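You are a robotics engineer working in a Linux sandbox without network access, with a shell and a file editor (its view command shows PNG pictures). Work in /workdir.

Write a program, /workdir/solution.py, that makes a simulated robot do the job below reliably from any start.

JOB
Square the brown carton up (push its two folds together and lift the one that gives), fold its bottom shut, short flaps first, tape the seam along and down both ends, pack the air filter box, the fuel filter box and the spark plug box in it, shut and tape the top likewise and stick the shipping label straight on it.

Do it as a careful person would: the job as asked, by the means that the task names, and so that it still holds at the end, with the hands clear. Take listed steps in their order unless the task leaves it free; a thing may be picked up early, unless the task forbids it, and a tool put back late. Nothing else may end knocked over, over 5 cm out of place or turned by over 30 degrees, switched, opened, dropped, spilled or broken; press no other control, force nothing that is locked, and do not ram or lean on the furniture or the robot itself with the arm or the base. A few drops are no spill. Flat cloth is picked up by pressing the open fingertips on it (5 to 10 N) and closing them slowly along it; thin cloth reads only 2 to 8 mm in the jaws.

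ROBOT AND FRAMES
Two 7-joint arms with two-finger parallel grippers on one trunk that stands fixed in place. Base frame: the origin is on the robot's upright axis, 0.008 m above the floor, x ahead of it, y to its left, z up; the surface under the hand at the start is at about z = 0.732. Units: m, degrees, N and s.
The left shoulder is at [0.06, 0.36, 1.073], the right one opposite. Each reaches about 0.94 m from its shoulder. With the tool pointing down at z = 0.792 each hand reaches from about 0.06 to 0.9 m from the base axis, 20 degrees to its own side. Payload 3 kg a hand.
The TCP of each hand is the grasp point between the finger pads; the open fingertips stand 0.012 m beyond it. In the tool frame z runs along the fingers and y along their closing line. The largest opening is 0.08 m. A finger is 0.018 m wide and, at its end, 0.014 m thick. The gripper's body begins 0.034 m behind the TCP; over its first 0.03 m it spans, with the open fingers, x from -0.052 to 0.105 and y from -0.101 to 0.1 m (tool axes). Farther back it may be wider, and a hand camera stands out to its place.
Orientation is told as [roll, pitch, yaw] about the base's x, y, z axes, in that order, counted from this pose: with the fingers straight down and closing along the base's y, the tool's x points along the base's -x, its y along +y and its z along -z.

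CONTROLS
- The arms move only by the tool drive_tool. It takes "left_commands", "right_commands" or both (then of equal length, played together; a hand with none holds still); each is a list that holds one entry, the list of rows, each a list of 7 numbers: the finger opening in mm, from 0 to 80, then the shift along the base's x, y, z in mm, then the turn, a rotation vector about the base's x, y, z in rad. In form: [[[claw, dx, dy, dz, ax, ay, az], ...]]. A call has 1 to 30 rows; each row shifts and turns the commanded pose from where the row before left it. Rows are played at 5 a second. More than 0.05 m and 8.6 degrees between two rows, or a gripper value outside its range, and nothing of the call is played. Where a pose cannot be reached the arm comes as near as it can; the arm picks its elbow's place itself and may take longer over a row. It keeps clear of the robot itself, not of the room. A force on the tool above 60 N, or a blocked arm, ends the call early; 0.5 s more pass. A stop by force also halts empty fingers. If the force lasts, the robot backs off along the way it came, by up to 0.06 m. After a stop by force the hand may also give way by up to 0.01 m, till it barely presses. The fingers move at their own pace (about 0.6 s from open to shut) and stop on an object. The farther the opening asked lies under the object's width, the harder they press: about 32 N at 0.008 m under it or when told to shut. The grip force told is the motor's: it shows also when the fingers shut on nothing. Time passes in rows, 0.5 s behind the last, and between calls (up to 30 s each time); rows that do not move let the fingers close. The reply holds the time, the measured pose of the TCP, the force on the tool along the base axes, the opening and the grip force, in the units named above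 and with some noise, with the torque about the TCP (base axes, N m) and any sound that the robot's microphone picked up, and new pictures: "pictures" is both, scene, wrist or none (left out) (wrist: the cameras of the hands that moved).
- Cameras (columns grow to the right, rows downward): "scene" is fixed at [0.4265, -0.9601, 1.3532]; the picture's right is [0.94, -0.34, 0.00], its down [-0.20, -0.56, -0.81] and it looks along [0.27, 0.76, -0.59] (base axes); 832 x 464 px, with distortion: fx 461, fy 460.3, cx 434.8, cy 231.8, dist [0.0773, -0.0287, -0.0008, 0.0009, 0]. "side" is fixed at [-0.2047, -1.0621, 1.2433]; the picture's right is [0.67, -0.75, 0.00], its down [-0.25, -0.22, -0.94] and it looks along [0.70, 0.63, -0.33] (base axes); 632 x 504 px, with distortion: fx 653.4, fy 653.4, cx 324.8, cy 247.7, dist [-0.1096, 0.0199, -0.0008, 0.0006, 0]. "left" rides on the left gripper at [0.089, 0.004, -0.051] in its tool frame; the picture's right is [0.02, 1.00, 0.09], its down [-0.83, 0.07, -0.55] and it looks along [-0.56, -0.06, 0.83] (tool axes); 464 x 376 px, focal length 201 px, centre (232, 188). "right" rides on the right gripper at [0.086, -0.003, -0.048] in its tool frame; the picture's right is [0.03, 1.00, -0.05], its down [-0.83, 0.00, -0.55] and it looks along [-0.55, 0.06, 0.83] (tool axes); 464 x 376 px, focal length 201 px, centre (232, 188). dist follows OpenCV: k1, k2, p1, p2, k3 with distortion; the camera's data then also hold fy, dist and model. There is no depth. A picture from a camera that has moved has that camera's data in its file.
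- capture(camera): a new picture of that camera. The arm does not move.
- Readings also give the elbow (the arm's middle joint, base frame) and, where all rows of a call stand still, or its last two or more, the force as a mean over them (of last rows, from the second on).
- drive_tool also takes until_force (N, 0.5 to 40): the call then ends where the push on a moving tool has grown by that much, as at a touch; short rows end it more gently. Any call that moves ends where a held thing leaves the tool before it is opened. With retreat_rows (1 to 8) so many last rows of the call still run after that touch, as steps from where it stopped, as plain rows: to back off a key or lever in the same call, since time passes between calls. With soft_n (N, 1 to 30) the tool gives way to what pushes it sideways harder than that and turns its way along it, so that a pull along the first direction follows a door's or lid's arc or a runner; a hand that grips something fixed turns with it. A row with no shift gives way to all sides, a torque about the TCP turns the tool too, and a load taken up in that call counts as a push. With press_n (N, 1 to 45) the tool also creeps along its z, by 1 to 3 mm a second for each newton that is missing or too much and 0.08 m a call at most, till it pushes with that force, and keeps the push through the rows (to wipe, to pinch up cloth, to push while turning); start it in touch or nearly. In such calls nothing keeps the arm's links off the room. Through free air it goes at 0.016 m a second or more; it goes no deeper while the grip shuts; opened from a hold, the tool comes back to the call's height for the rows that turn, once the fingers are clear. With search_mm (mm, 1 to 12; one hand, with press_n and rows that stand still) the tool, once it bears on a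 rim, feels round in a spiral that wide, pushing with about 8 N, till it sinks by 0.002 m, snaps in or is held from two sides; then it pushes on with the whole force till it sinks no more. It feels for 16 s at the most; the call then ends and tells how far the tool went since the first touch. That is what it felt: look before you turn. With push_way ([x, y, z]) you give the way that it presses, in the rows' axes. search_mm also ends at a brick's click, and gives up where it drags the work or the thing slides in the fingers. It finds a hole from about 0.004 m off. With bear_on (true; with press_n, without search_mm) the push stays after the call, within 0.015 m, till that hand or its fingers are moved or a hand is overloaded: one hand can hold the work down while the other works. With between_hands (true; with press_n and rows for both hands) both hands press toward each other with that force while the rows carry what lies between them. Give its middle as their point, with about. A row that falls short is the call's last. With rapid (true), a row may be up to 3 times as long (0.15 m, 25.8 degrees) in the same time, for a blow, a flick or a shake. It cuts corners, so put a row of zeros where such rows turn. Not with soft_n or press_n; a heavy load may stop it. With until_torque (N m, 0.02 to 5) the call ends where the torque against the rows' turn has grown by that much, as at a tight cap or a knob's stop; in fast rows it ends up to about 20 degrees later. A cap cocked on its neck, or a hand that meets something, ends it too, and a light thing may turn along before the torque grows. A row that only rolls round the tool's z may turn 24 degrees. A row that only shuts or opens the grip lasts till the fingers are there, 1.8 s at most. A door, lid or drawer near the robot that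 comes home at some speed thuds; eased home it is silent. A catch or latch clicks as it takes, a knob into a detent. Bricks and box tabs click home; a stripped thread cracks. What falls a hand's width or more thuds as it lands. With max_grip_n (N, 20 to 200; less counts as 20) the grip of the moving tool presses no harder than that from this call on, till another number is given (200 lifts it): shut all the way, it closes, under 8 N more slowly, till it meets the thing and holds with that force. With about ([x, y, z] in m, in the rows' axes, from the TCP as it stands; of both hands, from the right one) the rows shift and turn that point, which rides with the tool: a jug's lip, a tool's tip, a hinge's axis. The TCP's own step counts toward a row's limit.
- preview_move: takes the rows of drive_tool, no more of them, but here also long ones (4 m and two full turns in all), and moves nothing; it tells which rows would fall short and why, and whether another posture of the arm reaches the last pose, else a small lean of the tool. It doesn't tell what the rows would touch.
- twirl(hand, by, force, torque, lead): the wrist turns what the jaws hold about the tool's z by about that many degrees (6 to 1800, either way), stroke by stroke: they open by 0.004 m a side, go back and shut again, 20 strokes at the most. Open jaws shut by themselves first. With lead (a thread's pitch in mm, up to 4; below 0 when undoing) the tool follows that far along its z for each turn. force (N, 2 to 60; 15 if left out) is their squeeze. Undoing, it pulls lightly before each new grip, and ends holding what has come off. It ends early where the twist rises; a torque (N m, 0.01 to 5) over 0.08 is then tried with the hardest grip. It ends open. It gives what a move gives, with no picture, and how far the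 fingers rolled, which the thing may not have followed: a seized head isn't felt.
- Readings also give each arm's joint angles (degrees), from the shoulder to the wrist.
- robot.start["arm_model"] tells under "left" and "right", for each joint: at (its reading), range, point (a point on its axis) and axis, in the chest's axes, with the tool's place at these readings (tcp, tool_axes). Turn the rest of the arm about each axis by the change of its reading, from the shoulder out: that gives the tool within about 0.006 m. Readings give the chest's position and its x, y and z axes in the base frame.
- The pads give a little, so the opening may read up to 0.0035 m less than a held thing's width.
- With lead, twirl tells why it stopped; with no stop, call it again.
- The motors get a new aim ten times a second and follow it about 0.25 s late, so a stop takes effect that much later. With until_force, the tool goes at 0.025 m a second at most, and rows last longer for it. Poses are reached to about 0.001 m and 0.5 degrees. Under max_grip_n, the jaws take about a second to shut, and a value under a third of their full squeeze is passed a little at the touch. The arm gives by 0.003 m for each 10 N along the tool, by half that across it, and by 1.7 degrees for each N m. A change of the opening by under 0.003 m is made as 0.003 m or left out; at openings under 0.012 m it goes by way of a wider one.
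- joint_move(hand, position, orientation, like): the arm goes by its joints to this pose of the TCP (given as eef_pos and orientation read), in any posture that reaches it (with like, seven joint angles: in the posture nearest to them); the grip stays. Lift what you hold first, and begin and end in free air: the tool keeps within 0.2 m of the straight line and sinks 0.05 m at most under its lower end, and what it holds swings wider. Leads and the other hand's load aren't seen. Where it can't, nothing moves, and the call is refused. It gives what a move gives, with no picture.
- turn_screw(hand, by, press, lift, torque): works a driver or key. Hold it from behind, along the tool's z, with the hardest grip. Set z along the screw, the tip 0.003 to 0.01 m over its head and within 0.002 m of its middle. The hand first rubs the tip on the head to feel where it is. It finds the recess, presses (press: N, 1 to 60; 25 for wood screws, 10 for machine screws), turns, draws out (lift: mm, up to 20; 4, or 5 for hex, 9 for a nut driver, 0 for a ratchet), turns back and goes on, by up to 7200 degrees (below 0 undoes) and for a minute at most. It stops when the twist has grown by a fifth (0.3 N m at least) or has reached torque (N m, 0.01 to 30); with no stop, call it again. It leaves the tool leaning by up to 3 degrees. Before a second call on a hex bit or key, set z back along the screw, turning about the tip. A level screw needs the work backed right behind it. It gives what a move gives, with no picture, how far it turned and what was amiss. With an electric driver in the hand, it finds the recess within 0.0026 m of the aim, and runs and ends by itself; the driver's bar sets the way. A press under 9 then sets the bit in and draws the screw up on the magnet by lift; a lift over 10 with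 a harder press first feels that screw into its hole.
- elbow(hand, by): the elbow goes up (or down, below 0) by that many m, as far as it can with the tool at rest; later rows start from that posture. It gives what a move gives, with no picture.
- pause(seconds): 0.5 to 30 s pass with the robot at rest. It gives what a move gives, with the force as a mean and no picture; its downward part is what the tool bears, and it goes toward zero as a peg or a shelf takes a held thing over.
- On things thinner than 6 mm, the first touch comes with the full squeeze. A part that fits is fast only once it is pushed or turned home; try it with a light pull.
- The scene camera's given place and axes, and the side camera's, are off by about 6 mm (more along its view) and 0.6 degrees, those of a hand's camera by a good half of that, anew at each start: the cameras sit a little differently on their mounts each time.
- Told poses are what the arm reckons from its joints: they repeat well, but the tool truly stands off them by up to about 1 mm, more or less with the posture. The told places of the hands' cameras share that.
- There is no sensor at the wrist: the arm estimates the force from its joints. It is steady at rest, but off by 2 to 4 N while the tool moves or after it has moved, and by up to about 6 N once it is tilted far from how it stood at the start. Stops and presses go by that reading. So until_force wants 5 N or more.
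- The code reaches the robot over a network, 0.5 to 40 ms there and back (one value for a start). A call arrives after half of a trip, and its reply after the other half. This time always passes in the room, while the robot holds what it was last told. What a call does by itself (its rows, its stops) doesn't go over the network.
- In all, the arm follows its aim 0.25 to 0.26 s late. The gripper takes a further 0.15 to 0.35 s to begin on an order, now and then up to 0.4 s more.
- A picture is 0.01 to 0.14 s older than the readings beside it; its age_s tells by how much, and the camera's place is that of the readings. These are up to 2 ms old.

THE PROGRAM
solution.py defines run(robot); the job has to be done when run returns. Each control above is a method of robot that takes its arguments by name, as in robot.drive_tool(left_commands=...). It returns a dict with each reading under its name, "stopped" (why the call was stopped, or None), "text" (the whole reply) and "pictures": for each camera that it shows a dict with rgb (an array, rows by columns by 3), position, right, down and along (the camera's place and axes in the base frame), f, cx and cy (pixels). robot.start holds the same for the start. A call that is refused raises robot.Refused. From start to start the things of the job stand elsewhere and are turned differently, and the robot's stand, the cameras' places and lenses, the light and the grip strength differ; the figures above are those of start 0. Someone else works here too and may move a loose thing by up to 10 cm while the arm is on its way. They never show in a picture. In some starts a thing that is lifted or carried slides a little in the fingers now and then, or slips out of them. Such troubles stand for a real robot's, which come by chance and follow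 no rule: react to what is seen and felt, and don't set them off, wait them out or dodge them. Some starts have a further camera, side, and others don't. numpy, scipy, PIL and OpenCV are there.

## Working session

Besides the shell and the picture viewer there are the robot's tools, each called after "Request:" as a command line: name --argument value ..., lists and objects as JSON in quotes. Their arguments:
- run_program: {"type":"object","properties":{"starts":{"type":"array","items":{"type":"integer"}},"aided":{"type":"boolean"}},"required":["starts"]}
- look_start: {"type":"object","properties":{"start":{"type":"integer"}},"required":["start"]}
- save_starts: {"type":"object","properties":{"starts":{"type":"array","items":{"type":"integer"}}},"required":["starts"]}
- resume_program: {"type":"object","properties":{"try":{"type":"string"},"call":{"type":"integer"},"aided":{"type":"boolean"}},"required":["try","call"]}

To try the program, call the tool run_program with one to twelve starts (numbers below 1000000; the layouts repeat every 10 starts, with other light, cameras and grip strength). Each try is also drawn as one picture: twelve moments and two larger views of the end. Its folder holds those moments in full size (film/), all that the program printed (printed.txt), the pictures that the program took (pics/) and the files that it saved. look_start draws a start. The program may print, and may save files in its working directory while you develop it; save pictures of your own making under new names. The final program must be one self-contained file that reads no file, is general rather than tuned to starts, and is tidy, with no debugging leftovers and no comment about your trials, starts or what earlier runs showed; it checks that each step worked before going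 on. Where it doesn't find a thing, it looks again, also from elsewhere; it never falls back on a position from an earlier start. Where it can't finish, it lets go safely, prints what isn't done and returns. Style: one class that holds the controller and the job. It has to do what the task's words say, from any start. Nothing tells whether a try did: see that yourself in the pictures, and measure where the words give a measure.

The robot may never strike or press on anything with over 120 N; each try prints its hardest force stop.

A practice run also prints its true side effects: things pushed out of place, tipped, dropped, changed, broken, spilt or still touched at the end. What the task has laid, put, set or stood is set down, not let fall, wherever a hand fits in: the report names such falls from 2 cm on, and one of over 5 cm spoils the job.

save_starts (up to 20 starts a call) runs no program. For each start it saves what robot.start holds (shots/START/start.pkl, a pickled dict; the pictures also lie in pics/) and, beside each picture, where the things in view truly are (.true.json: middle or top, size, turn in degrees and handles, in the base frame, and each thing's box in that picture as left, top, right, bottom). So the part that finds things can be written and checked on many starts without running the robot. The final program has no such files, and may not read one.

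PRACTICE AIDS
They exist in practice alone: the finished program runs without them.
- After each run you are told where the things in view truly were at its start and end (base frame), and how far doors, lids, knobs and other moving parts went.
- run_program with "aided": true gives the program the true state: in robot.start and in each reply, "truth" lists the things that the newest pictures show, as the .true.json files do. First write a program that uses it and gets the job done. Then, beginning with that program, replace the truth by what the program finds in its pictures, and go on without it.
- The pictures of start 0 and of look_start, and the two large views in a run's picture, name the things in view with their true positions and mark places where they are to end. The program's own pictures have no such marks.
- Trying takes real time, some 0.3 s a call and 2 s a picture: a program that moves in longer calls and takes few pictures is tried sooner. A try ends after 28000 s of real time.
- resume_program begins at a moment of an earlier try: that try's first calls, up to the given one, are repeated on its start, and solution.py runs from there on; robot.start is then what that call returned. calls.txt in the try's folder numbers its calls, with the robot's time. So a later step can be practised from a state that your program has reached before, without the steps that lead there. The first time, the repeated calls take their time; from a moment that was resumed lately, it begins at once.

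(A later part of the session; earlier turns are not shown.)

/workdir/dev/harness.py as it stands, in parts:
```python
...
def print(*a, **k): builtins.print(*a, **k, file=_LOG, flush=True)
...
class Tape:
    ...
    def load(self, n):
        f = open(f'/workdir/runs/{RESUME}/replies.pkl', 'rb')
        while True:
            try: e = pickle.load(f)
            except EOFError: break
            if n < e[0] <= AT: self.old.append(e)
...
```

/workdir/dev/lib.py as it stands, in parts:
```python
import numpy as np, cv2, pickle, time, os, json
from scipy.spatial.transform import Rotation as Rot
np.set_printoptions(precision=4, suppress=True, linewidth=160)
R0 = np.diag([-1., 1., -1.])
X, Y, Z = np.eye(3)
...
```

```bash
cd /workdir && python3 - <<'E'
import pickle
rows=pickle.load(open('/tmp/gs.pkl','rb'))
for r in rows:
    if r['run'] in('123_start128','130_start149','134_start151','134_start152','134_start155','134_start150','134_start154') and r['n']<200: print(r['run'],r['n']-2*len(r['steps'])+1,r['h'],round(r['steps'][-1][1]),end=' | ')
E
cat > solution.py <<'E'
import numpy as np
def run(robot):
    s=robot.start; h='left' if s['left_finger_gap']<.07 else 'right'; last=[s]; so=s[h+'_finger_gap']*1000
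    rng=np.random.default_rng(0)
    def go(rows,**k):
        r=robot.drive_tool(**{h+'_commands':[rows]},**k); dt=r['t']-last[0]['t']; last[0]=r
        return r[h+'_finger_gap']*1000,r[h+'_grasp_force'],dt,'CRACK'*('crack' in r['text'])
    def row(o,a=0): return [float(o),0,0,0,0,0,a]
    W=so-6
    for i in range(14):
        go([row(80)]*2); a=rng.uniform(0,8)
        go([row(so+a,.02),row(so+a,-.02),row(so+4+rng.uniform(0,5),.02),row(so+8,-.02),row(so+8)])
        reached=W+1.5; out=[]
        for _ in range(12):
            g=go([row(W+6)]*3,max_grip_n=200)[0]
            N=g-round(g-reached+1)-.25
            reached,F,dt,c=go([row(N)]*4)
            out.append('%.1f>%.2f:%.1f/%.1f(%.1f)%s'%(g,N,reached,F,dt,c))
            if F>2: break
        r=go([row(N,.02),row(N,-.02)]*2)
        print(*out[-2:],len(out),'then %.1f/%.1f'%r[:2],r[3],'CRACK'*any('CR' in o for o in out))
        W=reached+.5
E
```

```text
123_start128 46 l 50 | 123_start128 72 l 25 | 123_start128 108 r 37 | 130_start149 54 l 30 | 130_start149 89 l 58 | 130_start149 126 l 44 | 134_start150 55 l 51 | 134_start150 83 r 39 | 134_start150 148 r 26 | 134_start151 54 l 51 | 134_start151 79 l 39 | 134_start151 102 r 26 | 134_start152 53 l 52 | 134_start152 75 l 40 | 134_start154 53 l 54 | 134_start154 77 l 41 | 134_start155 54 l 58 | 134_start155 79 l 44 | 134_start155 115 l 30 | 
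```

Request:
resume_program --try "130_start143" --call 452

```text
start 143: the program ran to its end; ended at 1119 s after 102 calls; force stops 0; side effects: air filter box broken; air filter box is still touched; picture: runs/136_start143/film.png
truly, at the start (base frame, m): brown carton middle [0.74, 0.001, 0.749], turned -104.0 degrees; air filter box middle [0.659, 0.206, 0.767], turned -112.0 degrees; brown carton inside top [0.696, 0.012, 0.825], turned -104.0 degrees; fuel filter box middle [0.793, 0.19, 0.767], turned 109.0 degrees; spark plug box middle [0.747, 0.299, 0.761], turned 175.0 degrees; shipping label middle [0.91, 0.198, 0.822], turned -93.0 degrees; brown carton back bottom flap middle [0.618, -0.123, 0.758], turned to 0.0 degrees (shut 90.0, open 0.0); brown carton right bottom flap middle [0.613, -0.158, 0.751], turned to -0.0 degrees (shut 90.0, open 0.0); brown carton left bottom flap middle [0.665, 0.056, 0.755], turned to 0.0 degrees (shut 90.0, open 0.0); brown carton front bottom flap middle [0.653, 0.022, 0.749], turned to 0.0 degrees (shut 90.0, open 0.0); brown carton back wall middle [0.704, -0.144, 0.758], turned to 178.0 degrees (shut 90.0, open 0.0); brown carton right wall middle [0.696, -0.179, 0.751], turned to 2.0 degrees (shut 90.0, open 0.0); brown carton left wall middle [0.748, 0.036, 0.755], turned to 2.0 degrees (shut 90.0, open 0.0)
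truly, at the end (base frame, m): brown carton middle [0.653, -0.165, 0.799], turned 167.0 degrees; air filter box middle [0.662, 0.429, 0.767], turned -112.0 degrees; brown carton inside top [0.67, -0.09, 0.755], turned 167.0 degrees; fuel filter box middle [0.851, 0.411, 0.767], turned 108.0 degrees; spark plug box middle [0.62, -0.094, 0.769], turned 79.0 degrees; shipping label middle [0.91, 0.198, 0.822], turned -93.0 degrees; brown carton front top flap middle [0.647, -0.194, 0.874], turned to -51.9 degrees (shut 90.0, open 0.0); label feeder middle [0.936, 0.197, 0.784], turned -93.0 degrees; brown carton right top flap middle [0.56, -0.065, 0.884], turned to 0.2 degrees (shut 90.0, open 0.0); brown carton back top flap middle [0.691, 0.015, 0.874], turned to -51.0 degrees (shut 90.0, open 0.0); brown carton right wall middle [0.56, -0.065, 0.799], turned to 89.2 degrees (shut 90.0, open 0.0); brown carton back wall middle [0.685, -0.014, 0.799], turned to 90.8 degrees (shut 90.0, open 0.0)
truly, parts that move: brown carton back bottom flap turns from 90 (shut) to 0 (open) degrees: 0 at the start, -87.3 to 90.4 on the way, 90.3 at the end; brown carton right bottom flap turns from 90 (shut) to 0 (open) degrees: -0 at the start, -0 to 148.2 on the way, 90 at the end; brown carton left bottom flap turns from 90 (shut) to 0 (open) degrees: 0 at the start, 0 to 153.1 on the way, 90.3 at the end; brown carton front bottom flap turns from 90 (shut) to 0 (open) degrees: 0 at the start, -89.1 to 90.5 on the way, 90.3 at the end; brown carton back wall turns from 90 (shut) to 0 (open) degrees: 178 at the start, 45 to 178 on the way, 90.8 at the end; brown carton right wall turns from 90 (shut) to 0 (open) degrees: 2 at the start, 2 to 135 on the way, 89.2 at the end; brown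 carton left wall turns from 90 (shut) to 0 (open) degrees: 2 at the start, 2 to 135 on the way, 89.2 at the end; brown carton left top flap turns from 90 (shut) to 0 (open) degrees: 0 at the start, 0 to 0 on the way, 0 at the end
61.9>55.65:55.9/0.0(1.5) 61.9>54.65:54.7/10.7(1.9) 2 then 54.7/11.2  
61.6>55.35:55.9/0.6(1.5) 61.6>54.35:48.6/21.9(1.3)CRACK 2 then 54.0/0.1  CRACK
55.1>48.85:49.8/4.1(1.5) 1 then 49.8/4.4  
56.6>50.35:50.9/0.3(1.7) 56.6>49.35:49.4/11.6(1.7) 2 then 49.4/11.2  
55.9>45.65:46.0/0.2(6.1) 55.9>44.65:41.0/30.8(1.7) 6 then 44.5/0.1  
47.5>41.25:38.0/35.1(1.2) 1 then 41.4/0.1  
44.1>38.85:36.5/36.4(1.5) 1 then 36.5/36.3  
42.9>37.65:38.0/0.1(1.5) 42.9>36.65:34.6/40.1(1.3) 2 then 34.2/38.8  
41.4>34.15:34.2/1.6(1.9) 41.4>33.15:34.2/4.7(1.5) 3 then 34.2/5.0  
40.7>34.45:35.0/0.1(1.5) 40.7>33.45:31.9/42.1(1.7) 2 then 31.9/41.7  
38.0>31.75:31.5/0.0(1.9) 38.4>30.15:31.5/10.9(2.2) 3 then 31.5/11.0  
38.0>31.75:31.9/0.2(1.5) 38.0>30.75:29.6/44.8(1.8) 2 then 29.6/44.1  
36.1>29.85:28.9/46.7(1.2) 1 then 28.9/44.9  
35.7>29.45:29.6/0.5(6.2) 35.7>28.45:29.6/6.2(1.9) 2 then 29.6/6.8
```

```bash
cd /workdir && python3 - <<'E'
import pickle,numpy as np,collections
rows=pickle.load(open('/tmp/gs.pkl','rb'))
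K=collections.defaultdict(float)
for r in rows: st=r['run'].split('start')[1]; K[st]=max(K[st],r['full'])
tab=collections.Counter(); slow=collections.Counter()
for r in rows:
    st=r['run'].split('start')[1]; k=K[st]/10
    for i,(g0,g1,F,dt) in enumerate(r['steps']):
        if i==len(r['steps'])-1: F=r['Fmed']
        if F<1: continue
        u=(g1-g0)%1; u+=round(F/k-u)   # gap - servo by readings
        key=(min(int(F),7),round((u-.3)*5)/5+0)
        tab[key]+=1; slow[key]+=dt>1.75
        if F>7.5 or F/k>1.7 : print(r['run'],r['n'],'k%.1f'%k,' '.join('%.1f>%.1f/%.1f(%.1f)'%s for s in r['steps'][-2:]))
ms=sorted({k[1] for k in tab if -.5<k[1]<2.5})
print('F\\miss',*['%7.1f'%m for m in ms])
for F in range(1,8): print('%6d'%F,*['%4d/%-2d'%(tab[F,m],slow[F,m]) for m in ms])
fr=[s[3] for r in rows for s in r['steps'] if s[2]<.3]; print('free slow',np.mean(np.array(fr)>1.75),len(fr))
E
```

```text
100_start31 76 k2.3 31.9>25.8/1.9(1.5) 31.9>25.8/4.0(1.6)
100_start31 417 k2.3 44.7>38.6/2.2(1.6) 44.7>38.6/4.4(1.5)
100_start34 49 k2.0 59.0>53.5/2.1(1.5) 59.4>53.0/4.2(1.5)
100_start34 68 k2.0 46.0>41.1/0.2(1.5) 46.2>40.7/3.8(1.5)
100_start34 322 k2.0 33.0>27.3/1.8(1.5) 33.2>26.8/4.0(1.5)
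100_start35 50 k2.0 64.1>58.3/1.1(1.5) 63.4>58.0/4.7(1.5)
100_start35 70 k2.0 34.9>29.9/0.0(1.5) 34.9>29.5/4.3(1.5)
100_start35 88 k2.0 49.7>44.6/0.3(1.5) 49.7>44.3/4.1(1.6)
101_start34 322 k2.0 33.0>27.3/1.8(1.5) 33.2>26.8/4.0(1.5)
109_start103 107 k2.2 48.6>42.2/2.1(1.6) 48.3>42.1/6.0(1.5)
109_start105 53 k2.1 64.2>58.0/1.9(1.5) 64.0>57.6/4.9(1.5)
109_start105 77 k2.1 49.6>44.4/1.6(1.5) 50.4>44.0/4.9(1.5)
109_start107 51 k2.2 51.0>44.8/1.5(1.6) 50.8>44.6/3.8(1.5)
109_start107 75 k2.2 64.8>58.6/1.5(1.6) 64.5>58.6/3.3(1.5)
111_start105 53 k2.1 64.2>58.0/1.9(1.5) 64.0>57.6/4.4(1.6)
111_start105 381 k2.1 35.6>29.6/2.2(1.5) 35.6>29.4/5.2(1.5)
111_start105 439 k2.1 50.4>44.2/1.9(1.5) 50.2>44.0/4.4(1.6)
111_start107 51 k2.2 51.0>44.8/1.4(1.6) 50.8>44.8/3.8(1.5)
111_start107 75 k2.2 64.8>58.6/1.6(1.5) 64.5>58.6/4.1(1.5)
111_start107 160 k2.2 35.9>30.0/2.1(1.5) 35.9>29.7/4.4(1.6)
111_start107 462 k2.2 35.9>30.0/2.1(1.5) 35.9>29.7/3.5(1.5)
111_start107 490 k2.2 64.8>58.6/1.8(1.6) 64.5>58.6/3.9(1.5)
111_start107 519 k2.2 51.0>44.8/1.8(1.6) 50.8>44.6/3.7(1.5)
114_start107 53 k2.2 64.5>58.6/2.1(1.5) 64.5>58.3/3.7(1.5)
114_start107 149 k2.2 35.9>30.0/1.9(1.5) 35.9>29.7/3.9(1.5)
114_start107 421 k2.2 35.9>30.0/1.9(1.5) 35.9>29.7/4.4(1.5)
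114_start107 454 k2.2 64.8>58.6/1.0(1.5) 64.5>58.6/3.4(1.5)
114_start107 482 k2.2 51.0>44.8/1.7(1.6) 50.8>44.8/3.8(1.5)
114_start112 52 k2.4 58.1>52.1/2.2(1.5) 58.1>51.7/4.6(1.6)
114_start112 73 k2.4 32.7>26.6/2.0(1.6) 32.7>26.2/5.0(2.0)
114_start112 373 k2.4 32.7>26.6/2.1(1.5) 32.7>26.2/4.8(2.0)
114_start112 432 k2.4 45.6>39.5/2.1(1.5) 45.6>39.5/4.9(1.5)
114_start116 53 k2.0 33.6>27.5/2.0(1.5) 33.6>27.5/3.4(1.5)
114_start116 90 k2.0 46.7>41.3/0.8(1.5) 47.4>41.3/3.9(1.5)
118_start115 517 k2.4 34.9>29.6/1.5(1.5) 35.6>29.4/4.3(1.6)
118_start116 62 k2.0 33.6>27.5/2.0(1.5) 33.6>27.5/4.3(1.6)
118_start116 111 k2.0 48.3>41.3/1.7(1.5) 48.3>41.3/3.5(1.5)
121_start115 380 k2.4 35.6>29.5/1.9(1.5) 35.5>29.4/4.1(1.5)
123_start125 51 k3.3 49.9>44.5/2.2(1.5) 50.6>44.2/7.4(1.5)
123_start125 72 k3.3 49.9>44.5/1.5(1.5) 50.6>44.2/6.7(1.5)
123_start125 93 k3.3 49.9>44.5/1.7(1.5) 50.6>44.2/7.0(1.5)
123_start125 496 k3.3 49.9>44.5/1.4(1.5) 50.6>44.2/6.9(1.5)
123_start126 51 k2.6 32.5>27.6/1.7(1.5) 33.5>27.3/5.3(1.6)
123_start126 88 k2.6 47.4>41.2/2.2(1.5) 47.1>40.9/4.2(1.5)
123_start126 409 k2.6 59.8>53.9/2.1(1.5) 59.8>53.6/4.3(1.5)
123_start127 76 k3.5 49.9>44.5/2.2(1.5) 50.6>44.0/7.1(1.5)
125_start132 54 k2.8 57.8>51.5/2.2(1.5) 57.5>51.1/4.7(1.5)
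125_start132 456 k2.8 45.5>39.3/1.9(1.5) 45.4>38.9/5.2(1.5)
125_start135 443 k3.6 50.0>44.6/1.9(1.5) 49.7>44.3/8.5(1.5)
130_start143 105 k4.3 61.9>55.5/1.3(1.6) 61.6>54.7/8.1(2.0)
130_start145 72 k2.4 63.7>57.5/2.2(1.6) 63.7>57.2/4.5(1.5)
130_start145 98 k2.4 50.5>44.0/2.1(1.5) 50.2>43.7/4.7(1.5)
130_start145 413 k2.4 35.6>29.4/1.8(1.5) 35.4>29.2/4.7(1.6)
130_start145 488 k2.4 50.2>44.0/2.2(1.6) 50.0>43.7/4.1(1.5)
130_start147 63 k2.6 64.6>58.5/1.6(1.5) 64.5>58.2/4.5(1.5)
130_start147 89 k2.6 51.0>44.7/1.6(1.5) 50.7>44.5/4.4(1.6)
130_start147 149 k2.6 36.0>29.8/1.9(1.6) 35.7>29.6/5.0(1.5)
130_start147 434 k2.6 36.0>29.8/1.6(1.5) 35.7>29.6/5.2(1.5)
130_start147 467 k2.6 64.7>58.5/2.0(1.5) 64.5>58.2/4.9(1.5)
130_start147 500 k2.6 51.0>44.7/1.8(1.5) 50.7>44.5/4.7(1.5)
134_start155 419 k2.6 35.0>29.5/2.4(1.5) 35.7>25.4/20.1(2.2)
134_start156 60 k2.2 33.7>27.5/1.6(1.6) 33.7>27.2/21.0(2.3)
134_start156 381 k2.2 33.7>27.5/1.4(1.5) 33.7>27.2/21.3(1.5)
F\miss    -0.4    -0.2     0.0     0.2     0.4     0.6     0.8     1.0     1.2     1.4     1.6     1.8     2.2     2.4
     1    8/0    21/0    63/0    27/0    42/1    20/0     4/0     2/0     0/0     0/0     0/0     0/0     0/0     0/0 
     2    0/0     2/0    18/0    27/0    58/2    50/0    25/0     5/0     1/0     0/0     2/0     0/0     0/0     0/0 
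     3    0/0     0/0     2/0    14/0    60/0    31/0     9/1     0/0     3/0    11/0     7/0     3/0     0/0     0/0 
     4    0/0     0/0     0/0     0/0    23/0    31/0    10/0     0/0     8/1    11/0    13/0     1/0     1/1     4/0 
     5    0/0     0/0     0/0     0/0     8/0    12/0    13/0     1/0     0/0     0/0     3/0     0/0     0/0     1/0 
     6    0/0     0/0     0/0     0/0     0/0     0/0     2/0     1/0     0/0     2/0     0/0     0/0     0/0     1/0 
     7    0/0     0/0     0/0     0/0     0/0     0/0     0/0     0/0     0/0     0/0     0/0     1/1     1/0     3/0 
free slow 0.00967741935483871 620
```

```bash
cd /workdir && sed -i 's/N=g-round(g-reached+1)-.25/N=g-round(g-reached+1)+.05/; s/go(\[row(N)\]\*4)/go([row(N-1.3,.02),row(N,-.02)]+[row(N)]*3)/; s/range(14)/range(20)/' solution.py && cp solution.py dev/jaw1.py
```

```text
(no output)
```

Request:
resume_program --try "130_start143" --call 452

```text
start 143: the program ran to its end; ended at 1161 s after 146 calls; force stops 0; side effects: air filter box is still touched; picture: runs/137_start143/film.png
truly, at the start (base frame, m): brown carton middle [0.74, 0.001, 0.749], turned -104.0 degrees; air filter box middle [0.659, 0.206, 0.767], turned -112.0 degrees; brown carton inside top [0.696, 0.012, 0.825], turned -104.0 degrees; fuel filter box middle [0.793, 0.19, 0.767], turned 109.0 degrees; spark plug box middle [0.747, 0.299, 0.761], turned 175.0 degrees; shipping label middle [0.91, 0.198, 0.822], turned -93.0 degrees; brown carton back bottom flap middle [0.618, -0.123, 0.758], turned to 0.0 degrees (shut 90.0, open 0.0); brown carton right bottom flap middle [0.613, -0.158, 0.751], turned to -0.0 degrees (shut 90.0, open 0.0); brown carton left bottom flap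 middle [0.665, 0.056, 0.755], turned to 0.0 degrees (shut 90.0, open 0.0); brown carton front bottom flap middle [0.653, 0.022, 0.749], turned to 0.0 degrees (shut 90.0, open 0.0); brown carton back wall middle [0.704, -0.144, 0.758], turned to 178.0 degrees (shut 90.0, open 0.0); brown carton right wall middle [0.696, -0.179, 0.751], turned to 2.0 degrees (shut 90.0, open 0.0); brown carton left wall middle [0.748, 0.036, 0.755], turned to 2.0 degrees (shut 90.0, open 0.0)
truly, at the end (base frame, m): brown carton middle [0.653, -0.165, 0.799], turned 167.0 degrees; air filter box middle [0.656, 0.429, 0.767], turned -129.0 degrees; fuel filter box middle [0.851, 0.411, 0.767], turned 108.0 degrees; spark plug box middle [0.62, -0.094, 0.769], turned 79.0 degrees; shipping label middle [0.91, 0.198, 0.822], turned -93.0 degrees; brown carton front top flap middle [0.647, -0.194, 0.874], turned to -51.9 degrees (shut 90.0, open 0.0); label feeder middle [0.936, 0.197, 0.784], turned -93.0 degrees; brown carton right top flap middle [0.56, -0.065, 0.884], turned to 0.2 degrees (shut 90.0, open 0.0); brown carton back top flap middle [0.691, 0.015, 0.874], turned to -51.0 degrees (shut 90.0, open 0.0); brown carton right wall middle [0.56, -0.065, 0.799], turned to 89.2 degrees (shut 90.0, open 0.0)
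truly, parts that move: brown carton back bottom flap turns from 90 (shut) to 0 (open) degrees: 0 at the start, 0 to 0 on the way, 0 at the end; brown carton right bottom flap turns from 90 (shut) to 0 (open) degrees: -0 at the start, -0 to -0 on the way, -0 at the end; brown carton left bottom flap turns from 90 (shut) to 0 (open) degrees: 0 at the start, 0 to 0 on the way, 0 at the end; brown carton front bottom flap turns from 90 (shut) to 0 (open) degrees: 0 at the start, 0 to 0 on the way, 0 at the end; brown carton back wall turns from 90 (shut) to 0 (open) degrees: 178 at the start, 178 to 178 on the way, 178 at the end; brown carton right wall turns from 90 (shut) to 0 (open) degrees: 2 at the start, 2 to 89.2 on the way, 89.2 at the end; brown carton left wall turns from 90 (shut) to 0 (open) degrees: 2 at the start, 2 to 2 on the way, 2 at the end; brown carton front top flap turns from 90 (shut) to 0 (open) degrees: -51.9 at the start, -51.9 to -51.9 on the way, -51.9 at the end
61.9>55.95:55.9/0.0(1.5) 61.9>54.95:55.5/2.4(1.5) 2 then 55.5/1.9  
61.9>55.95:55.9/0.2(1.5) 61.9>54.95:55.9/3.4(1.5) 3 then 55.5/3.0  
62.7>56.75:56.6/0.1(1.5) 62.7>55.75:56.2/2.8(1.5) 2 then 55.9/2.1  
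63.1>56.15:56.2/1.6(1.5) 62.3>55.35:56.2/4.8(1.5) 3 then 56.2/4.6  
63.1>57.15:57.4/0.8(1.5) 63.1>56.15:57.0/3.4(1.5) 2 then 57.0/4.3  
63.8>57.85:58.1/0.3(1.5) 63.1>57.15:57.8/3.4(1.5) 2 then 57.8/2.5  
64.6>58.65:58.5/0.0(1.5) 64.6>57.65:58.1/2.8(1.5) 2 then 58.1/2.9  
65.0>59.05:59.3/0.5(1.5) 65.0>58.05:58.5/3.2(1.5) 2 then 58.5/3.5  
64.6>59.65:59.7/0.2(1.5) 64.6>58.65:59.3/2.6(1.5) 2 then 59.3/2.4  
66.1>60.15:60.0/0.0(1.5) 66.1>59.15:59.3/2.1(1.5) 2 then 59.3/2.4  
66.1>60.15:60.0/0.1(1.5) 66.1>59.15:59.7/2.5(1.5) 2 then 59.7/2.7  
66.5>60.55:60.4/0.1(1.5) 66.5>59.55:60.0/2.5(1.5) 2 then 60.0/1.6  
66.9>60.95:60.8/0.0(1.5) 66.9>59.95:60.4/2.2(1.5) 2 then 60.0/1.1  
66.9>59.95:60.4/1.8(1.5) 67.3>59.35:60.0/3.3(1.5) 3 then 60.0/3.7  
66.1>61.15:61.2/0.6(1.5) 66.1>60.15:60.4/2.7(1.5) 2 then 60.4/2.8  
66.5>61.55:61.6/0.0(1.5) 66.5>60.55:61.2/2.7(1.5) 2 then 61.2/2.8  
66.9>61.95:61.9/0.5(1.6) 68.0>61.05:61.6/2.8(1.5) 2 then 61.6/2.9  
69.5>62.55:62.7/0.7(1.5) 67.6>61.65:62.3/3.0(1.5) 2 then 62.3/3.1  
70.3>63.35:63.5/0.6(1.5) 68.4>62.45:63.1/3.7(1.5) 2 then 63.1/3.0  
69.2>64.25:64.2/0.5(1.5) 69.2>63.25:64.2/5.1(1.5) 2 then 63.8/4.2
```

```bash
cd /workdir && python3 - <<'E'
s=open('dev/jaw1.py').read()
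s=s.replace("def row(o,a=0): return [float(o),0,0,0,0,0,a]","from scipy.spatial.transform import Rotation as R\n    y=R.from_euler('xyz',s[h+'_orientation'],degrees=True).apply([0,1,0])\n    def row(o,a=0): return [float(o),0,0,0,*map(float,a*y)]").replace("print(*out[-2:]","print(*out[-1:]")
open('dev/jaw1.py','w').write(s); open('solution.py','w').write(s)
E
```

```text
(no output)
```

Request:
resume_program --try "134_start155" --call 414

```text
start 155: the program ran to its end; ended at 1118 s after 172 calls; force stops 0; side effects: spark plug box broken; spark plug box is still touched; picture: runs/138_start155/film.png
truly, at the start (base frame, m): brown carton middle [0.7, -0.16, 0.742], turned -59.0 degrees; air filter box middle [0.595, 0.088, 0.761], turned 113.0 degrees; brown carton inside top [0.662, -0.183, 0.818], turned -59.0 degrees; fuel filter box middle [0.834, 0.032, 0.761], turned 166.0 degrees; spark plug box middle [0.685, 0.201, 0.755], turned -113.0 degrees; shipping label middle [0.905, 0.225, 0.815], turned -95.0 degrees; brown carton left bottom flap middle [0.609, -0.174, 0.748], turned to 0.0 degrees (shut 90.0, open 0.0); brown carton front bottom flap middle [0.624, -0.206, 0.742], turned to 0.0 degrees (shut 90.0, open 0.0); brown carton back bottom flap middle [0.701, -0.335, 0.751], turned to 0.0 degrees (shut 90.0, open 0.0); brown carton left wall middle [0.682, -0.13, 0.748], turned to 2.0 degrees (shut 90.0, open 0.0); brown carton right bottom flap middle [0.723, -0.363, 0.744], turned to -0.0 degrees (shut 90.0, open 0.0); brown carton back wall middle [0.777, -0.289, 0.751], turned to 178.0 degrees (shut 90.0, open 0.0); brown carton right wall middle [0.796, -0.319, 0.744], turned to 2.0 degrees (shut 90.0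, open 0.0); brown carton left top flap middle [0.755, -0.087, 0.748], turned to 0.0 degrees (shut 90.0, open 0.0); brown carton front top flap middle [0.776, -0.115, 0.742], turned to 0.0 degrees (shut 90.0, open 0.0); label feeder middle [0.931, 0.222, 0.777], turned -95.0 degrees
truly, at the end (base frame, m): brown carton middle [0.654, -0.087, 0.792], turned 166.0 degrees; air filter box middle [0.588, 0.335, 0.761], turned 113.0 degrees; brown carton inside top [0.673, -0.012, 0.748], turned 166.0 degrees; fuel filter box middle [0.804, 0.265, 0.761], turned 166.0 degrees; spark plug box middle [0.709, 0.337, 0.755], turned -113.0 degrees; shipping label middle [0.905, 0.225, 0.815], turned -95.0 degrees; label feeder middle [0.931, 0.222, 0.777], turned -95.0 degrees; brown carton back top flap middle [0.695, 0.092, 0.867], turned to -51.1 degrees (shut 90.0, open 0.0); brown carton back wall middle [0.688, 0.063, 0.792], turned to 91.9 degrees (shut 90.0, open 0.0); brown carton back bottom flap middle [0.678, 0.026, 0.742], turned to 90.3 degrees (shut 90.0, open 0.0); brown carton right bottom flap middle [0.6, 0.008, 0.745], turned to 90.0 degrees (shut 90.0, open 0.0); brown carton right wall middle [0.563, 0.016, 0.792], turned to 88.1 degrees (shut 90.0, open 0.0); brown carton left bottom flap middle [0.742, -0.031, 0.745], turned to 90.0 degrees (shut 90.0, open 0.0); brown carton right top flap middle [0.563, 0.016, 0.877], turned to 0.0 degrees (shut 90.0, open 0.0); brown carton left wall middle [0.779, -0.039, 0.792], turned to 88.1 degrees (shut 90.0, open 0.0); brown carton front bottom flap middle [0.664, -0.05, 0.742], turned to 90.3 degrees (shut 90.0, open 0.0)
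truly, parts that move: brown carton left bottom flap turns from 90 (shut) to 0 (open) degrees: 0 at the start, 0 to 152.5 on the way, 90 at the end; brown carton front bottom flap turns from 90 (shut) to 0 (open) degrees: 0 at the start, -88.1 to 90.4 on the way, 90.3 at the end; brown carton back bottom flap turns from 90 (shut) to 0 (open) degrees: 0 at the start, -87.6 to 90.4 on the way, 90.3 at the end; brown carton left wall turns from 90 (shut) to 0 (open) degrees: 2 at the start, 2 to 135 on the way, 88.1 at the end; brown carton right bottom flap turns from 90 (shut) to 0 (open) degrees: -0 at the start, -0 to 151.2 on the way, 90 at the end; brown carton back wall turns from 90 (shut) to 0 (open) degrees: 178 at the start, 45 to 178 on the way, 91.9 at the end; brown carton right wall turns from 90 (shut) to 0 (open) degrees: 2 at the start, 2 to 135 on the way, 88.1 at the end; brown carton left top flap turns from 90 (shut) to 0 (open) degrees: 0 at the start, 0 to 0 on the way, -0 at the end
34.4>28.45:29.5/6.0(2.0) 2 then 29.5/6.3  
36.3>25.35:23.2/24.7(1.5) 6 then 23.2/23.8  CRACK
29.8>22.85:23.6/3.1(1.5) 3 then 23.6/3.8  
29.8>22.85:23.6/3.2(2.0) 3 then 23.6/3.9  
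30.1>23.15:22.0/27.9(1.5) 2 then 21.7/27.3  
28.5>21.55:22.3/2.9(1.5) 2 then 22.3/2.5  
28.8>21.85:21.4/29.8(2.0) 2 then 20.8/28.7  
27.6>20.65:21.4/3.0(1.5) 3 then 21.4/3.5  
27.9>20.95:20.5/30.0(2.2) 2 then 20.1/29.8  
27.0>20.05:20.8/3.4(2.0) 2 then 20.8/2.8  
27.0>20.05:20.8/2.3(1.5) 3 then 20.8/2.7  
27.0>20.05:20.8/3.0(1.5) 3 then 20.8/2.6  
27.0>20.05:20.1/32.6(2.1) 3 then 19.5/30.7  
26.4>19.45:20.1/2.6(1.5) 3 then 20.1/3.3  
26.4>19.45:20.1/2.9(1.5) 3 then 20.1/3.1  
26.4>19.45:20.1/3.0(1.6) 3 then 20.1/3.1  
26.4>19.45:19.5/31.5(2.0) 3 then 19.2/31.5  
26.0>19.05:19.8/3.2(1.5) 3 then 19.8/3.0  
26.4>19.45:19.8/2.1(1.5) 2 then 19.8/1.6  
26.0>19.05:19.8/2.5(1.5) 3 then 19.8/2.3
```

Request:
resume_program --try "134_start156" --call 55

```text
start 156: the program ran to its end; ended at 422 s after 200 calls; force stops 0; side effects: spark plug box is still touched; picture: runs/139_start156/film.png
truly, at the start (base frame, m): brown carton middle [0.703, -0.138, 0.747], turned -86.0 degrees; air filter box middle [0.68, 0.252, 0.765], turned 167.0 degrees; brown carton inside top [0.658, -0.141, 0.824], turned -86.0 degrees; fuel filter box middle [0.796, 0.106, 0.765], turned 158.0 degrees; spark plug box middle [0.667, 0.14, 0.759], turned 64.0 degrees; shipping label middle [0.857, 0.215, 0.821], turned -112.0 degrees; brown carton back bottom flap middle [0.625, -0.294, 0.756], turned to 0.0 degrees (shut 90.0, open 0.0); brown carton right bottom flap middle [0.632, -0.328, 0.75], turned to -0.0 degrees (shut 90.0, open 0.0); brown carton front bottom flap middle [0.614, -0.144, 0.747], turned to 0.0 degrees (shut 90.0, open 0.0); brown carton back wall middle [0.714, -0.287, 0.756], turned to 178.0 degrees (shut 90.0, open 0.0); brown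 carton left bottom flap middle [0.616, -0.109, 0.754], turned to 0.0 degrees (shut 90.0, open 0.0); brown carton right wall middle [0.716, -0.322, 0.75], turned to 2.0 degrees (shut 90.0, open 0.0); brown carton left wall middle [0.7, -0.103, 0.754], turned to 2.0 degrees (shut 90.0, open 0.0); brown carton back top flap middle [0.802, -0.281, 0.756], turned to 0.0 degrees (shut 90.0, open 0.0); brown carton right top flap middle [0.801, -0.316, 0.75], turned to -0.0 degrees (shut 90.0, open 0.0); brown carton front top flap middle [0.791, -0.131, 0.747], turned to 0.0 degrees (shut 90.0, open 0.0)
truly, at the end (base frame, m): brown carton middle [0.703, -0.138, 0.747], turned -86.0 degrees; air filter box middle [0.68, 0.252, 0.765], turned 167.0 degrees; brown carton inside top [0.658, -0.141, 0.824], turned -86.0 degrees; fuel filter box middle [0.796, 0.106, 0.765], turned 158.0 degrees; spark plug box middle [0.664, 0.135, 0.76], turned 65.0 degrees; shipping label middle [0.857, 0.215, 0.821], turned -112.0 degrees; label feeder middle [0.881, 0.205, 0.783], turned -112.0 degrees; brown carton left wall middle [0.7, -0.103, 0.754], turned to 2.0 degrees (shut 90.0, open 0.0); brown carton left bottom flap middle [0.616, -0.109, 0.754], turned to 0.0 degrees (shut 90.0, open 0.0); brown carton left top flap middle [0.785, -0.096, 0.754], turned to 0.0 degrees (shut 90.0, open 0.0); brown carton front bottom flap middle [0.614, -0.144, 0.747], turned to 0.0 degrees (shut 90.0, open 0.0); brown carton front top flap middle [0.791, -0.131, 0.747], turned to 0.0 degrees (shut 90.0, open 0.0); brown carton back bottom flap middle [0.625, -0.294, 0.756], turned to 0.0 degrees (shut 90.0, open 0.0); brown carton back wall middle [0.714, -0.287, 0.756], turned to 178.0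 degrees (shut 90.0, open 0.0); brown carton right bottom flap middle [0.632, -0.328, 0.75], turned to -0.0 degrees (shut 90.0, open 0.0); brown carton right wall middle [0.716, -0.322, 0.75], turned to 2.0 degrees (shut 90.0, open 0.0)
truly, parts that move: brown carton back bottom flap turns from 90 (shut) to 0 (open) degrees: 0 at the start, 0 to 0 on the way, 0 at the end; brown carton right bottom flap turns from 90 (shut) to 0 (open) degrees: -0 at the start, -0 to -0 on the way, -0 at the end; brown carton front bottom flap turns from 90 (shut) to 0 (open) degrees: 0 at the start, 0 to 0 on the way, 0 at the end; brown carton back wall turns from 90 (shut) to 0 (open) degrees: 178 at the start, 178 to 178 on the way, 178 at the end; brown carton left bottom flap turns from 90 (shut) to 0 (open) degrees: 0 at the start, 0 to 0 on the way, 0 at the end; brown carton right wall turns from 90 (shut) to 0 (open) degrees: 2 at the start, 2 to 2 on the way, 2 at the end; brown carton left wall turns from 90 (shut) to 0 (open) degrees: 2 at the start, 2 to 2 on the way, 2 at the end; brown carton back top flap turns from 90 (shut) to 0 (open) degrees: 0 at the start, 0 to 0 on the way, 0 at the end
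33.7>26.75:27.5/2.8(1.5) 3 then 27.5/1.8  
34.3>26.35:27.5/4.1(2.1) 4 then 27.5/4.5  
34.3>26.35:27.5/4.3(2.0) 5 then 27.5/4.1  
33.7>26.75:27.5/2.3(2.1) 3 then 27.5/2.3  
33.7>26.75:27.5/2.3(1.5) 4 then 27.5/2.1  
34.3>26.35:27.5/4.0(2.0) 5 then 27.5/4.7  
33.7>26.75:27.5/2.1(1.5) 3 then 27.5/1.7  
33.7>26.75:27.5/2.1(1.5) 3 then 27.5/2.1  
34.3>26.35:27.5/4.0(2.1) 4 then 27.5/4.8  
33.7>26.75:27.5/2.2(1.5) 4 then 27.5/1.7  
33.7>26.75:27.5/2.1(1.5) 3 then 27.5/1.6  
34.0>27.05:27.2/21.4(2.0) 2 then 27.2/21.1  
33.7>26.75:27.5/2.2(1.6) 4 then 27.5/2.3  
33.7>26.75:27.5/2.4(1.5) 3 then 27.5/1.9  
34.3>26.35:27.5/4.5(2.0) 4 then 27.5/5.2  
33.7>26.75:27.5/2.3(1.6) 3 then 27.5/2.0  
33.7>26.75:27.5/2.5(1.6) 3 then 27.5/2.2  
33.7>26.75:27.5/2.3(1.5) 3 then 27.5/1.9  
33.7>26.75:27.5/2.1(1.5) 4 then 27.5/2.2  
33.7>26.75:27.5/2.1(1.6) 3 then 27.5/1.6
```

```bash
cd /workdir && python3 - <<'E'
s=open('dev/jaw1.py').read()
s=s[:s.index('    W=so-6')]+'''    def rows(Ns): return [row(n,.02*(-1)**i) for i,n in enumerate(Ns)]
    def reset():
        go([row(80)]*2); return go([row(33.7)]*3)[0]
    for N in (27.1,26.0):
      for mode in ('in','end'):
        for j in (1,2,3,4,5):
            out=[]
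            for _ in range(4):
                g=reset()
                if mode=='in': out.append('%.1f>%.1f/%.1f(%.1f)%s'%(g,*go(rows([N]*j+[27.9]*(8-j)))))
                else:
                    a=go(rows([N]*j)); b=go(rows([27.9]*(8+j))[j:] if j%2==0 else rows([27.9]*(9+j))[j:])
                    out.append('%.1f>%.1f(%.1f),%.1f'%(g,a[1],a[2],b[1]))
            print(N,mode,j,*out)
'''
open('solution.py','w').write(s)
E
```

```text
(no output)
```

Request:
resume_program --try "134_start156" --call 55

```text
start 156: the program ran to its end; ended at 618 s after 280 calls; force stops 0; side effects: spark plug box is still touched; picture: runs/140_start156/film.png
truly, at the start (base frame, m): brown carton middle [0.703, -0.138, 0.747], turned -86.0 degrees; air filter box middle [0.68, 0.252, 0.765], turned 167.0 degrees; brown carton inside top [0.658, -0.141, 0.824], turned -86.0 degrees; fuel filter box middle [0.796, 0.106, 0.765], turned 158.0 degrees; spark plug box middle [0.667, 0.14, 0.759], turned 64.0 degrees; shipping label middle [0.857, 0.215, 0.821], turned -112.0 degrees; brown carton back bottom flap middle [0.625, -0.294, 0.756], turned to 0.0 degrees (shut 90.0, open 0.0); brown carton right bottom flap middle [0.632, -0.328, 0.75], turned to -0.0 degrees (shut 90.0, open 0.0); brown carton front bottom flap middle [0.614, -0.144, 0.747], turned to 0.0 degrees (shut 90.0, open 0.0); brown carton back wall middle [0.714, -0.287, 0.756], turned to 178.0 degrees (shut 90.0, open 0.0); brown carton left bottom flap middle [0.616, -0.109, 0.754], turned to 0.0 degrees (shut 90.0, open 0.0); brown carton right wall middle [0.716, -0.322, 0.75], turned to 2.0 degrees (shut 90.0, open 0.0); brown carton left wall middle [0.7, -0.103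, 0.754], turned to 2.0 degrees (shut 90.0, open 0.0); brown carton back top flap middle [0.802, -0.281, 0.756], turned to 0.0 degrees (shut 90.0, open 0.0); brown carton right top flap middle [0.801, -0.316, 0.75], turned to -0.0 degrees (shut 90.0, open 0.0); brown carton front top flap middle [0.791, -0.131, 0.747], turned to 0.0 degrees (shut 90.0, open 0.0)
truly, at the end (base frame, m): brown carton middle [0.703, -0.138, 0.747], turned -86.0 degrees; air filter box middle [0.68, 0.252, 0.765], turned 167.0 degrees; brown carton inside top [0.658, -0.141, 0.824], turned -86.0 degrees; fuel filter box middle [0.796, 0.106, 0.765], turned 158.0 degrees; spark plug box middle [0.659, 0.126, 0.759], turned 64.0 degrees; shipping label middle [0.857, 0.215, 0.821], turned -112.0 degrees; label feeder middle [0.881, 0.205, 0.783], turned -112.0 degrees; brown carton left wall middle [0.7, -0.103, 0.754], turned to 2.0 degrees (shut 90.0, open 0.0); brown carton left bottom flap middle [0.616, -0.109, 0.754], turned to 0.0 degrees (shut 90.0, open 0.0); brown carton left top flap middle [0.785, -0.096, 0.754], turned to 0.0 degrees (shut 90.0, open 0.0); brown carton front bottom flap middle [0.614, -0.144, 0.747], turned to 0.0 degrees (shut 90.0, open 0.0); brown carton front top flap middle [0.791, -0.131, 0.747], turned to 0.0 degrees (shut 90.0, open 0.0); brown carton back bottom flap middle [0.625, -0.294, 0.756], turned to 0.0 degrees (shut 90.0, open 0.0); brown carton back wall middle [0.714, -0.287, 0.756], turned to 178.0 degrees (shut 90.0, open 0.0); brown carton right bottom flap middle [0.632, -0.328, 0.75], turned to -0.0 degrees (shut 90.0, open 0.0); brown carton right wall middle [0.716, -0.322, 0.75], turned to 2.0 degrees (shut 90.0, open 0.0)
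truly, parts that move: brown carton back bottom flap turns from 90 (shut) to 0 (open) degrees: 0 at the start, 0 to 0 on the way, 0 at the end; brown carton right bottom flap turns from 90 (shut) to 0 (open) degrees: -0 at the start, -0 to -0 on the way, -0 at the end; brown carton front bottom flap turns from 90 (shut) to 0 (open) degrees: 0 at the start, 0 to 0 on the way, 0 at the end; brown carton back wall turns from 90 (shut) to 0 (open) degrees: 178 at the start, 178 to 178 on the way, 178 at the end; brown carton left bottom flap turns from 90 (shut) to 0 (open) degrees: 0 at the start, 0 to 0 on the way, 0 at the end; brown carton right wall turns from 90 (shut) to 0 (open) degrees: 2 at the start, 2 to 2 on the way, 2 at the end; brown carton left wall turns from 90 (shut) to 0 (open) degrees: 2 at the start, 2 to 2 on the way, 2 at the end; brown carton back top flap turns from 90 (shut) to 0 (open) degrees: 0 at the start, 0 to 0 on the way, 0 at the end
27.1 in 1 34.0>27.9/0.2(2.1) 33.3>27.5/1.0(2.1) 33.7>27.9/0.0(2.1) 34.0>27.9/0.1(2.1)
27.1 in 2 33.3>27.5/1.0(2.1) 34.0>27.5/1.7(2.2) 33.3>27.5/0.7(2.2) 33.7>27.5/1.7(2.2)
27.1 in 3 34.0>27.5/1.1(2.1) 33.7>27.5/1.8(2.1) 33.3>27.5/0.6(2.1) 33.7>27.5/0.1(2.1)
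27.1 in 4 33.3>27.5/0.9(2.1) 33.7>27.5/2.1(2.1) 34.0>27.5/1.2(2.1) 33.7>27.5/5.5(2.1)
27.1 in 5 34.0>27.5/1.7(2.1) 33.7>27.5/1.0(2.1) 34.0>27.5/1.0(2.1) 33.7>27.5/0.2(2.2)
27.1 end 1 34.0>1.4(1.3),1.6 33.7>1.5(1.2),1.6 33.7>1.6(1.3),2.3 34.3>1.2(1.3),0.9
27.1 end 2 34.0>1.1(1.4),1.5 34.0>0.9(1.4),0.9 34.0>1.4(1.4),0.9 33.7>1.5(1.5),1.8
27.1 end 3 33.7>1.6(1.1),1.6 33.3>20.7(1.7),0.1 33.7>22.2(1.2),0.1 34.0>1.2(1.2),1.2
27.1 end 4 33.7>1.4(1.3),2.2 34.3>0.2(1.3),0.5 33.7>0.2(1.3),0.4 33.7>1.7(1.4),1.5
27.1 end 5 33.7>0.0(1.5),0.2 33.3>21.3(1.6),0.0 34.0>1.1(1.6),1.1 33.3>0.4(1.6),0.5
26.0 in 1 34.3>28.2/0.0(2.1) 34.0>27.9/0.0(2.1) 34.0>28.2/0.1(2.1) 33.7>27.5/0.1(2.1)
26.0 in 2 33.3>27.5/2.1(2.2) 34.0>27.5/3.1(2.2) 33.3>27.5/2.4(2.2) 33.3>27.5/2.5(2.2)
26.0 in 3 33.3>27.5/6.0(2.2) 34.0>27.5/6.9(2.1) 33.7>27.5/3.6(2.1) 33.3>27.5/5.8(2.1)
26.0 in 4 33.7>27.5/4.3(2.1) 33.7>27.5/3.3(2.1) 34.0>27.5/3.0(2.1) 34.0>27.5/3.2(2.1)
26.0 in 5 34.0>27.5/3.5(2.1) 34.0>27.5/3.5(2.1) 34.0>27.5/3.2(2.2) 33.7>27.5/4.1(2.2)
26.0 end 1 33.3>6.4(1.3),6.7 34.0>6.6(1.2),6.0 33.7>3.4(1.3),3.3 33.3>6.6(1.3),6.6
26.0 end 2 33.3>6.4(0.9),6.2 33.7>4.4(1.4),4.0 33.7>3.4(1.0),3.4 34.0>3.2(0.9),3.2
26.0 end 3 34.0>6.5(1.1),6.0 34.3>6.1(1.1),5.9 33.3>6.3(1.2),6.1 34.0>3.7(1.2),3.4
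26.0 end 4 33.3>6.6(1.3),6.5 33.3>6.4(1.3),6.5 34.0>3.1(1.4),3.6 34.0>3.1(1.3),3.1
26.0 end 5 34.0>3.3(1.5),4.2 33.7>3.6(1.5),4.3 34.0>3.0(1.5),3.0 33.7>3.8(1.6),4.0
```

```bash
cd /workdir && python3 - <<'E'
s=open('dev/jaw1.py').read()
s=s[:s.index('    W=so-6')]+'''    W=so-6; n=bad=0
    for i in range(20):
        go([row(80)]*2); a=rng.uniform(0,8)
        go([row(so+a,.02),row(so+a,-.02),row(so+4+rng.uniform(0,5),.02),row(so+8,-.02),row(so+8)])
        reached=W+2; out=[]
        for _ in range(12):
            g=go([row(W+6)]*3,max_grip_n=200)[0]
            N=g-round(g-reached+1); M=min(reached,N+1.3)+.05
            reached,F,dt,c=go([row(N,.01),row(N,.01),row(M,-.02)]+[row(M)]*3)
            out.append('%.1f:%.1f/%.1f%s%s'%(N,reached,F,'s'*(dt>1.95),c))
            if F>2: break
        r=go([row(M,.02),row(M,-.02)]*2)
        print(*out[-3:],len(out),'then %.1f'%r[1],r[3],'CRACK'*any('CR' in o for o in out))
        W=reached+.5
'''
open('solution.py','w').write(s);open('dev/jaw2.py','w').write(s)
E
```

```text
(no output)
```

Request:
resume_program --try "134_start155" --call 414

```text
start 155: the program ran to its end; ended at 1178 s after 208 calls; force stops 0; side effects: spark plug box is still touched; picture: runs/141_start155/film.png
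truly, at the start (base frame, m): brown carton middle [0.7, -0.16, 0.742], turned -59.0 degrees; air filter box middle [0.595, 0.088, 0.761], turned 113.0 degrees; brown carton inside top [0.662, -0.183, 0.818], turned -59.0 degrees; fuel filter box middle [0.834, 0.032, 0.761], turned 166.0 degrees; spark plug box middle [0.685, 0.201, 0.755], turned -113.0 degrees; shipping label middle [0.905, 0.225, 0.815], turned -95.0 degrees; brown carton left bottom flap middle [0.609, -0.174, 0.748], turned to 0.0 degrees (shut 90.0, open 0.0); brown carton front bottom flap middle [0.624, -0.206, 0.742], turned to 0.0 degrees (shut 90.0, open 0.0); brown carton back bottom flap middle [0.701, -0.335, 0.751], turned to 0.0 degrees (shut 90.0, open 0.0); brown carton left wall middle [0.682, -0.13, 0.748], turned to 2.0 degrees (shut 90.0, open 0.0); brown carton right bottom flap middle [0.723, -0.363, 0.744], turned to -0.0 degrees (shut 90.0, open 0.0); brown carton back wall middle [0.777, -0.289, 0.751], turned to 178.0 degrees (shut 90.0, open 0.0); brown carton right wall middle [0.796, -0.319, 0.744], turned to 2.0 degrees (shut 90.0, open 0.0); brown carton left top flap middle [0.755, -0.087, 0.748], turned to 0.0 degrees (shut 90.0, open 0.0); brown carton front top flap middle [0.776, -0.115, 0.742], turned to 0.0 degrees (shut 90.0, open 0.0); label feeder middle [0.931, 0.222, 0.777], turned -95.0 degrees
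truly, at the end (base frame, m): brown carton middle [0.654, -0.087, 0.792], turned 166.0 degrees; air filter box middle [0.588, 0.335, 0.761], turned 113.0 degrees; fuel filter box middle [0.804, 0.265, 0.761], turned 166.0 degrees; spark plug box middle [0.709, 0.336, 0.755], turned -113.0 degrees; shipping label middle [0.905, 0.225, 0.815], turned -95.0 degrees; label feeder middle [0.931, 0.222, 0.777], turned -95.0 degrees; brown carton back top flap middle [0.695, 0.092, 0.867], turned to -51.1 degrees (shut 90.0, open 0.0); brown carton back wall middle [0.688, 0.063, 0.792], turned to 91.9 degrees (shut 90.0, open 0.0); brown carton back bottom flap middle [0.678, 0.026, 0.742], turned to 90.3 degrees (shut 90.0, open 0.0); brown carton right bottom flap middle [0.6, 0.008, 0.745], turned to 90.0 degrees (shut 90.0, open 0.0); brown carton right wall middle [0.563, 0.016, 0.792], turned to 88.1 degrees (shut 90.0, open 0.0); brown carton left bottom flap middle [0.742, -0.031, 0.745], turned to 90.0 degrees (shut 90.0, open 0.0); brown carton right top flap middle [0.563, 0.016, 0.877], turned to 0.0 degrees (shut 90.0, open 0.0); brown carton left wall middle [0.779, -0.039, 0.792], turned to 88.1 degrees (shut 90.0, open 0.0); brown carton left top flap middle [0.779, -0.039, 0.877], turned to -0.0 degrees (shut 90.0, open 0.0); brown carton front top flap middle [0.647, -0.115, 0.867], turned to -51.1 degrees (shut 90.0, open 0.0)
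truly, parts that move: brown carton left bottom flap turns from 90 (shut) to 0 (open) degrees: 0 at the start, 0 to 90 on the way, 90 at the end; brown carton front bottom flap turns from 90 (shut) to 0 (open) degrees: 0 at the start, 0 to 0 on the way, 0 at the end; brown carton back bottom flap turns from 90 (shut) to 0 (open) degrees: 0 at the start, 0 to 90.3 on the way, 90.3 at the end; brown carton left wall turns from 90 (shut) to 0 (open) degrees: 2 at the start, 2 to 88.1 on the way, 88.1 at the end; brown carton right bottom flap turns from 90 (shut) to 0 (open) degrees: -0 at the start, -0 to 90 on the way, 90 at the end; brown carton back wall turns from 90 (shut) to 0 (open) degrees: 178 at the start, 91.9 to 178 on the way, 91.9 at the end; brown carton right wall turns from 90 (shut) to 0 (open) degrees: 2 at the start, 2 to 88.1 on the way, 88.1 at the end; brown carton left top flap turns from 90 (shut) to 0 (open) degrees: 0 at the start, 0 to 0 on the way, -0 at the end
29.0:30.7/0.1 29.7:29.8/0.9 28.7:29.5/2.9 4 then 2.7  
30.3:30.1/0.0 29.3:29.8/0.0 28.7:29.5/2.1 5 then 2.5  
31.0:31.0/0.1 30.0:30.1/0.1 29.0:29.5/2.2 3 then 1.3  
30.0:30.1/0.1 29.0:29.5/2.0 28.7:29.5/2.7 4 then 3.0  
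30.7:30.7/0.0 29.7:29.8/0.0 28.7:29.5/2.3 3 then 2.7  
30.0:30.1/0.0 29.0:29.5/1.9 28.7:29.5/3.0 5 then 2.7  
30.0:30.1/0.0 29.0:29.5/1.8 28.7:29.5/3.2 4 then 3.1  
30.0:30.1/0.1 29.0:29.5/2.0 28.7:29.5/2.9 4 then 2.4  
30.0:30.1/0.1 29.0:29.5/2.0 28.7:29.5/2.9 4 then 3.1  
31.0:31.0/0.1 30.0:29.8/0.1 29.0:29.5/2.3 4 then 1.8  
30.7:30.7/0.1 29.7:29.8/0.2 28.7:29.5/2.5 3 then 2.0  
30.7:30.7/0.0 29.7:29.8/0.5 28.7:29.5/2.5 3 then 2.1  
30.0:30.1/0.1 29.0:29.5/1.7 28.7:29.5/2.5 4 then 2.6  
31.0:31.0/0.0 30.0:30.1/0.0 29.0:29.5/2.2 3 then 1.4  
30.3:30.4/0.0 29.3:29.8/0.9 28.7:29.5/2.6 4 then 2.2  
30.7:30.7/0.0 29.7:29.8/0.1 29.0:29.5/2.3 3 then 2.6  
30.6:30.4/0.0 29.6:29.8/0.9 28.7:29.5/3.1 3 then 2.8  
31.0:31.0/0.0 30.0:30.1/0.1 29.0:29.5/2.3 3 then 1.8  
30.0:30.1/0.1 29.0:29.8/1.9 28.7:29.5/3.4 4 then 3.0  
30.0:30.7/0.1 29.7:29.8/0.7 29.0:29.5/2.3 4 then 2.2
```

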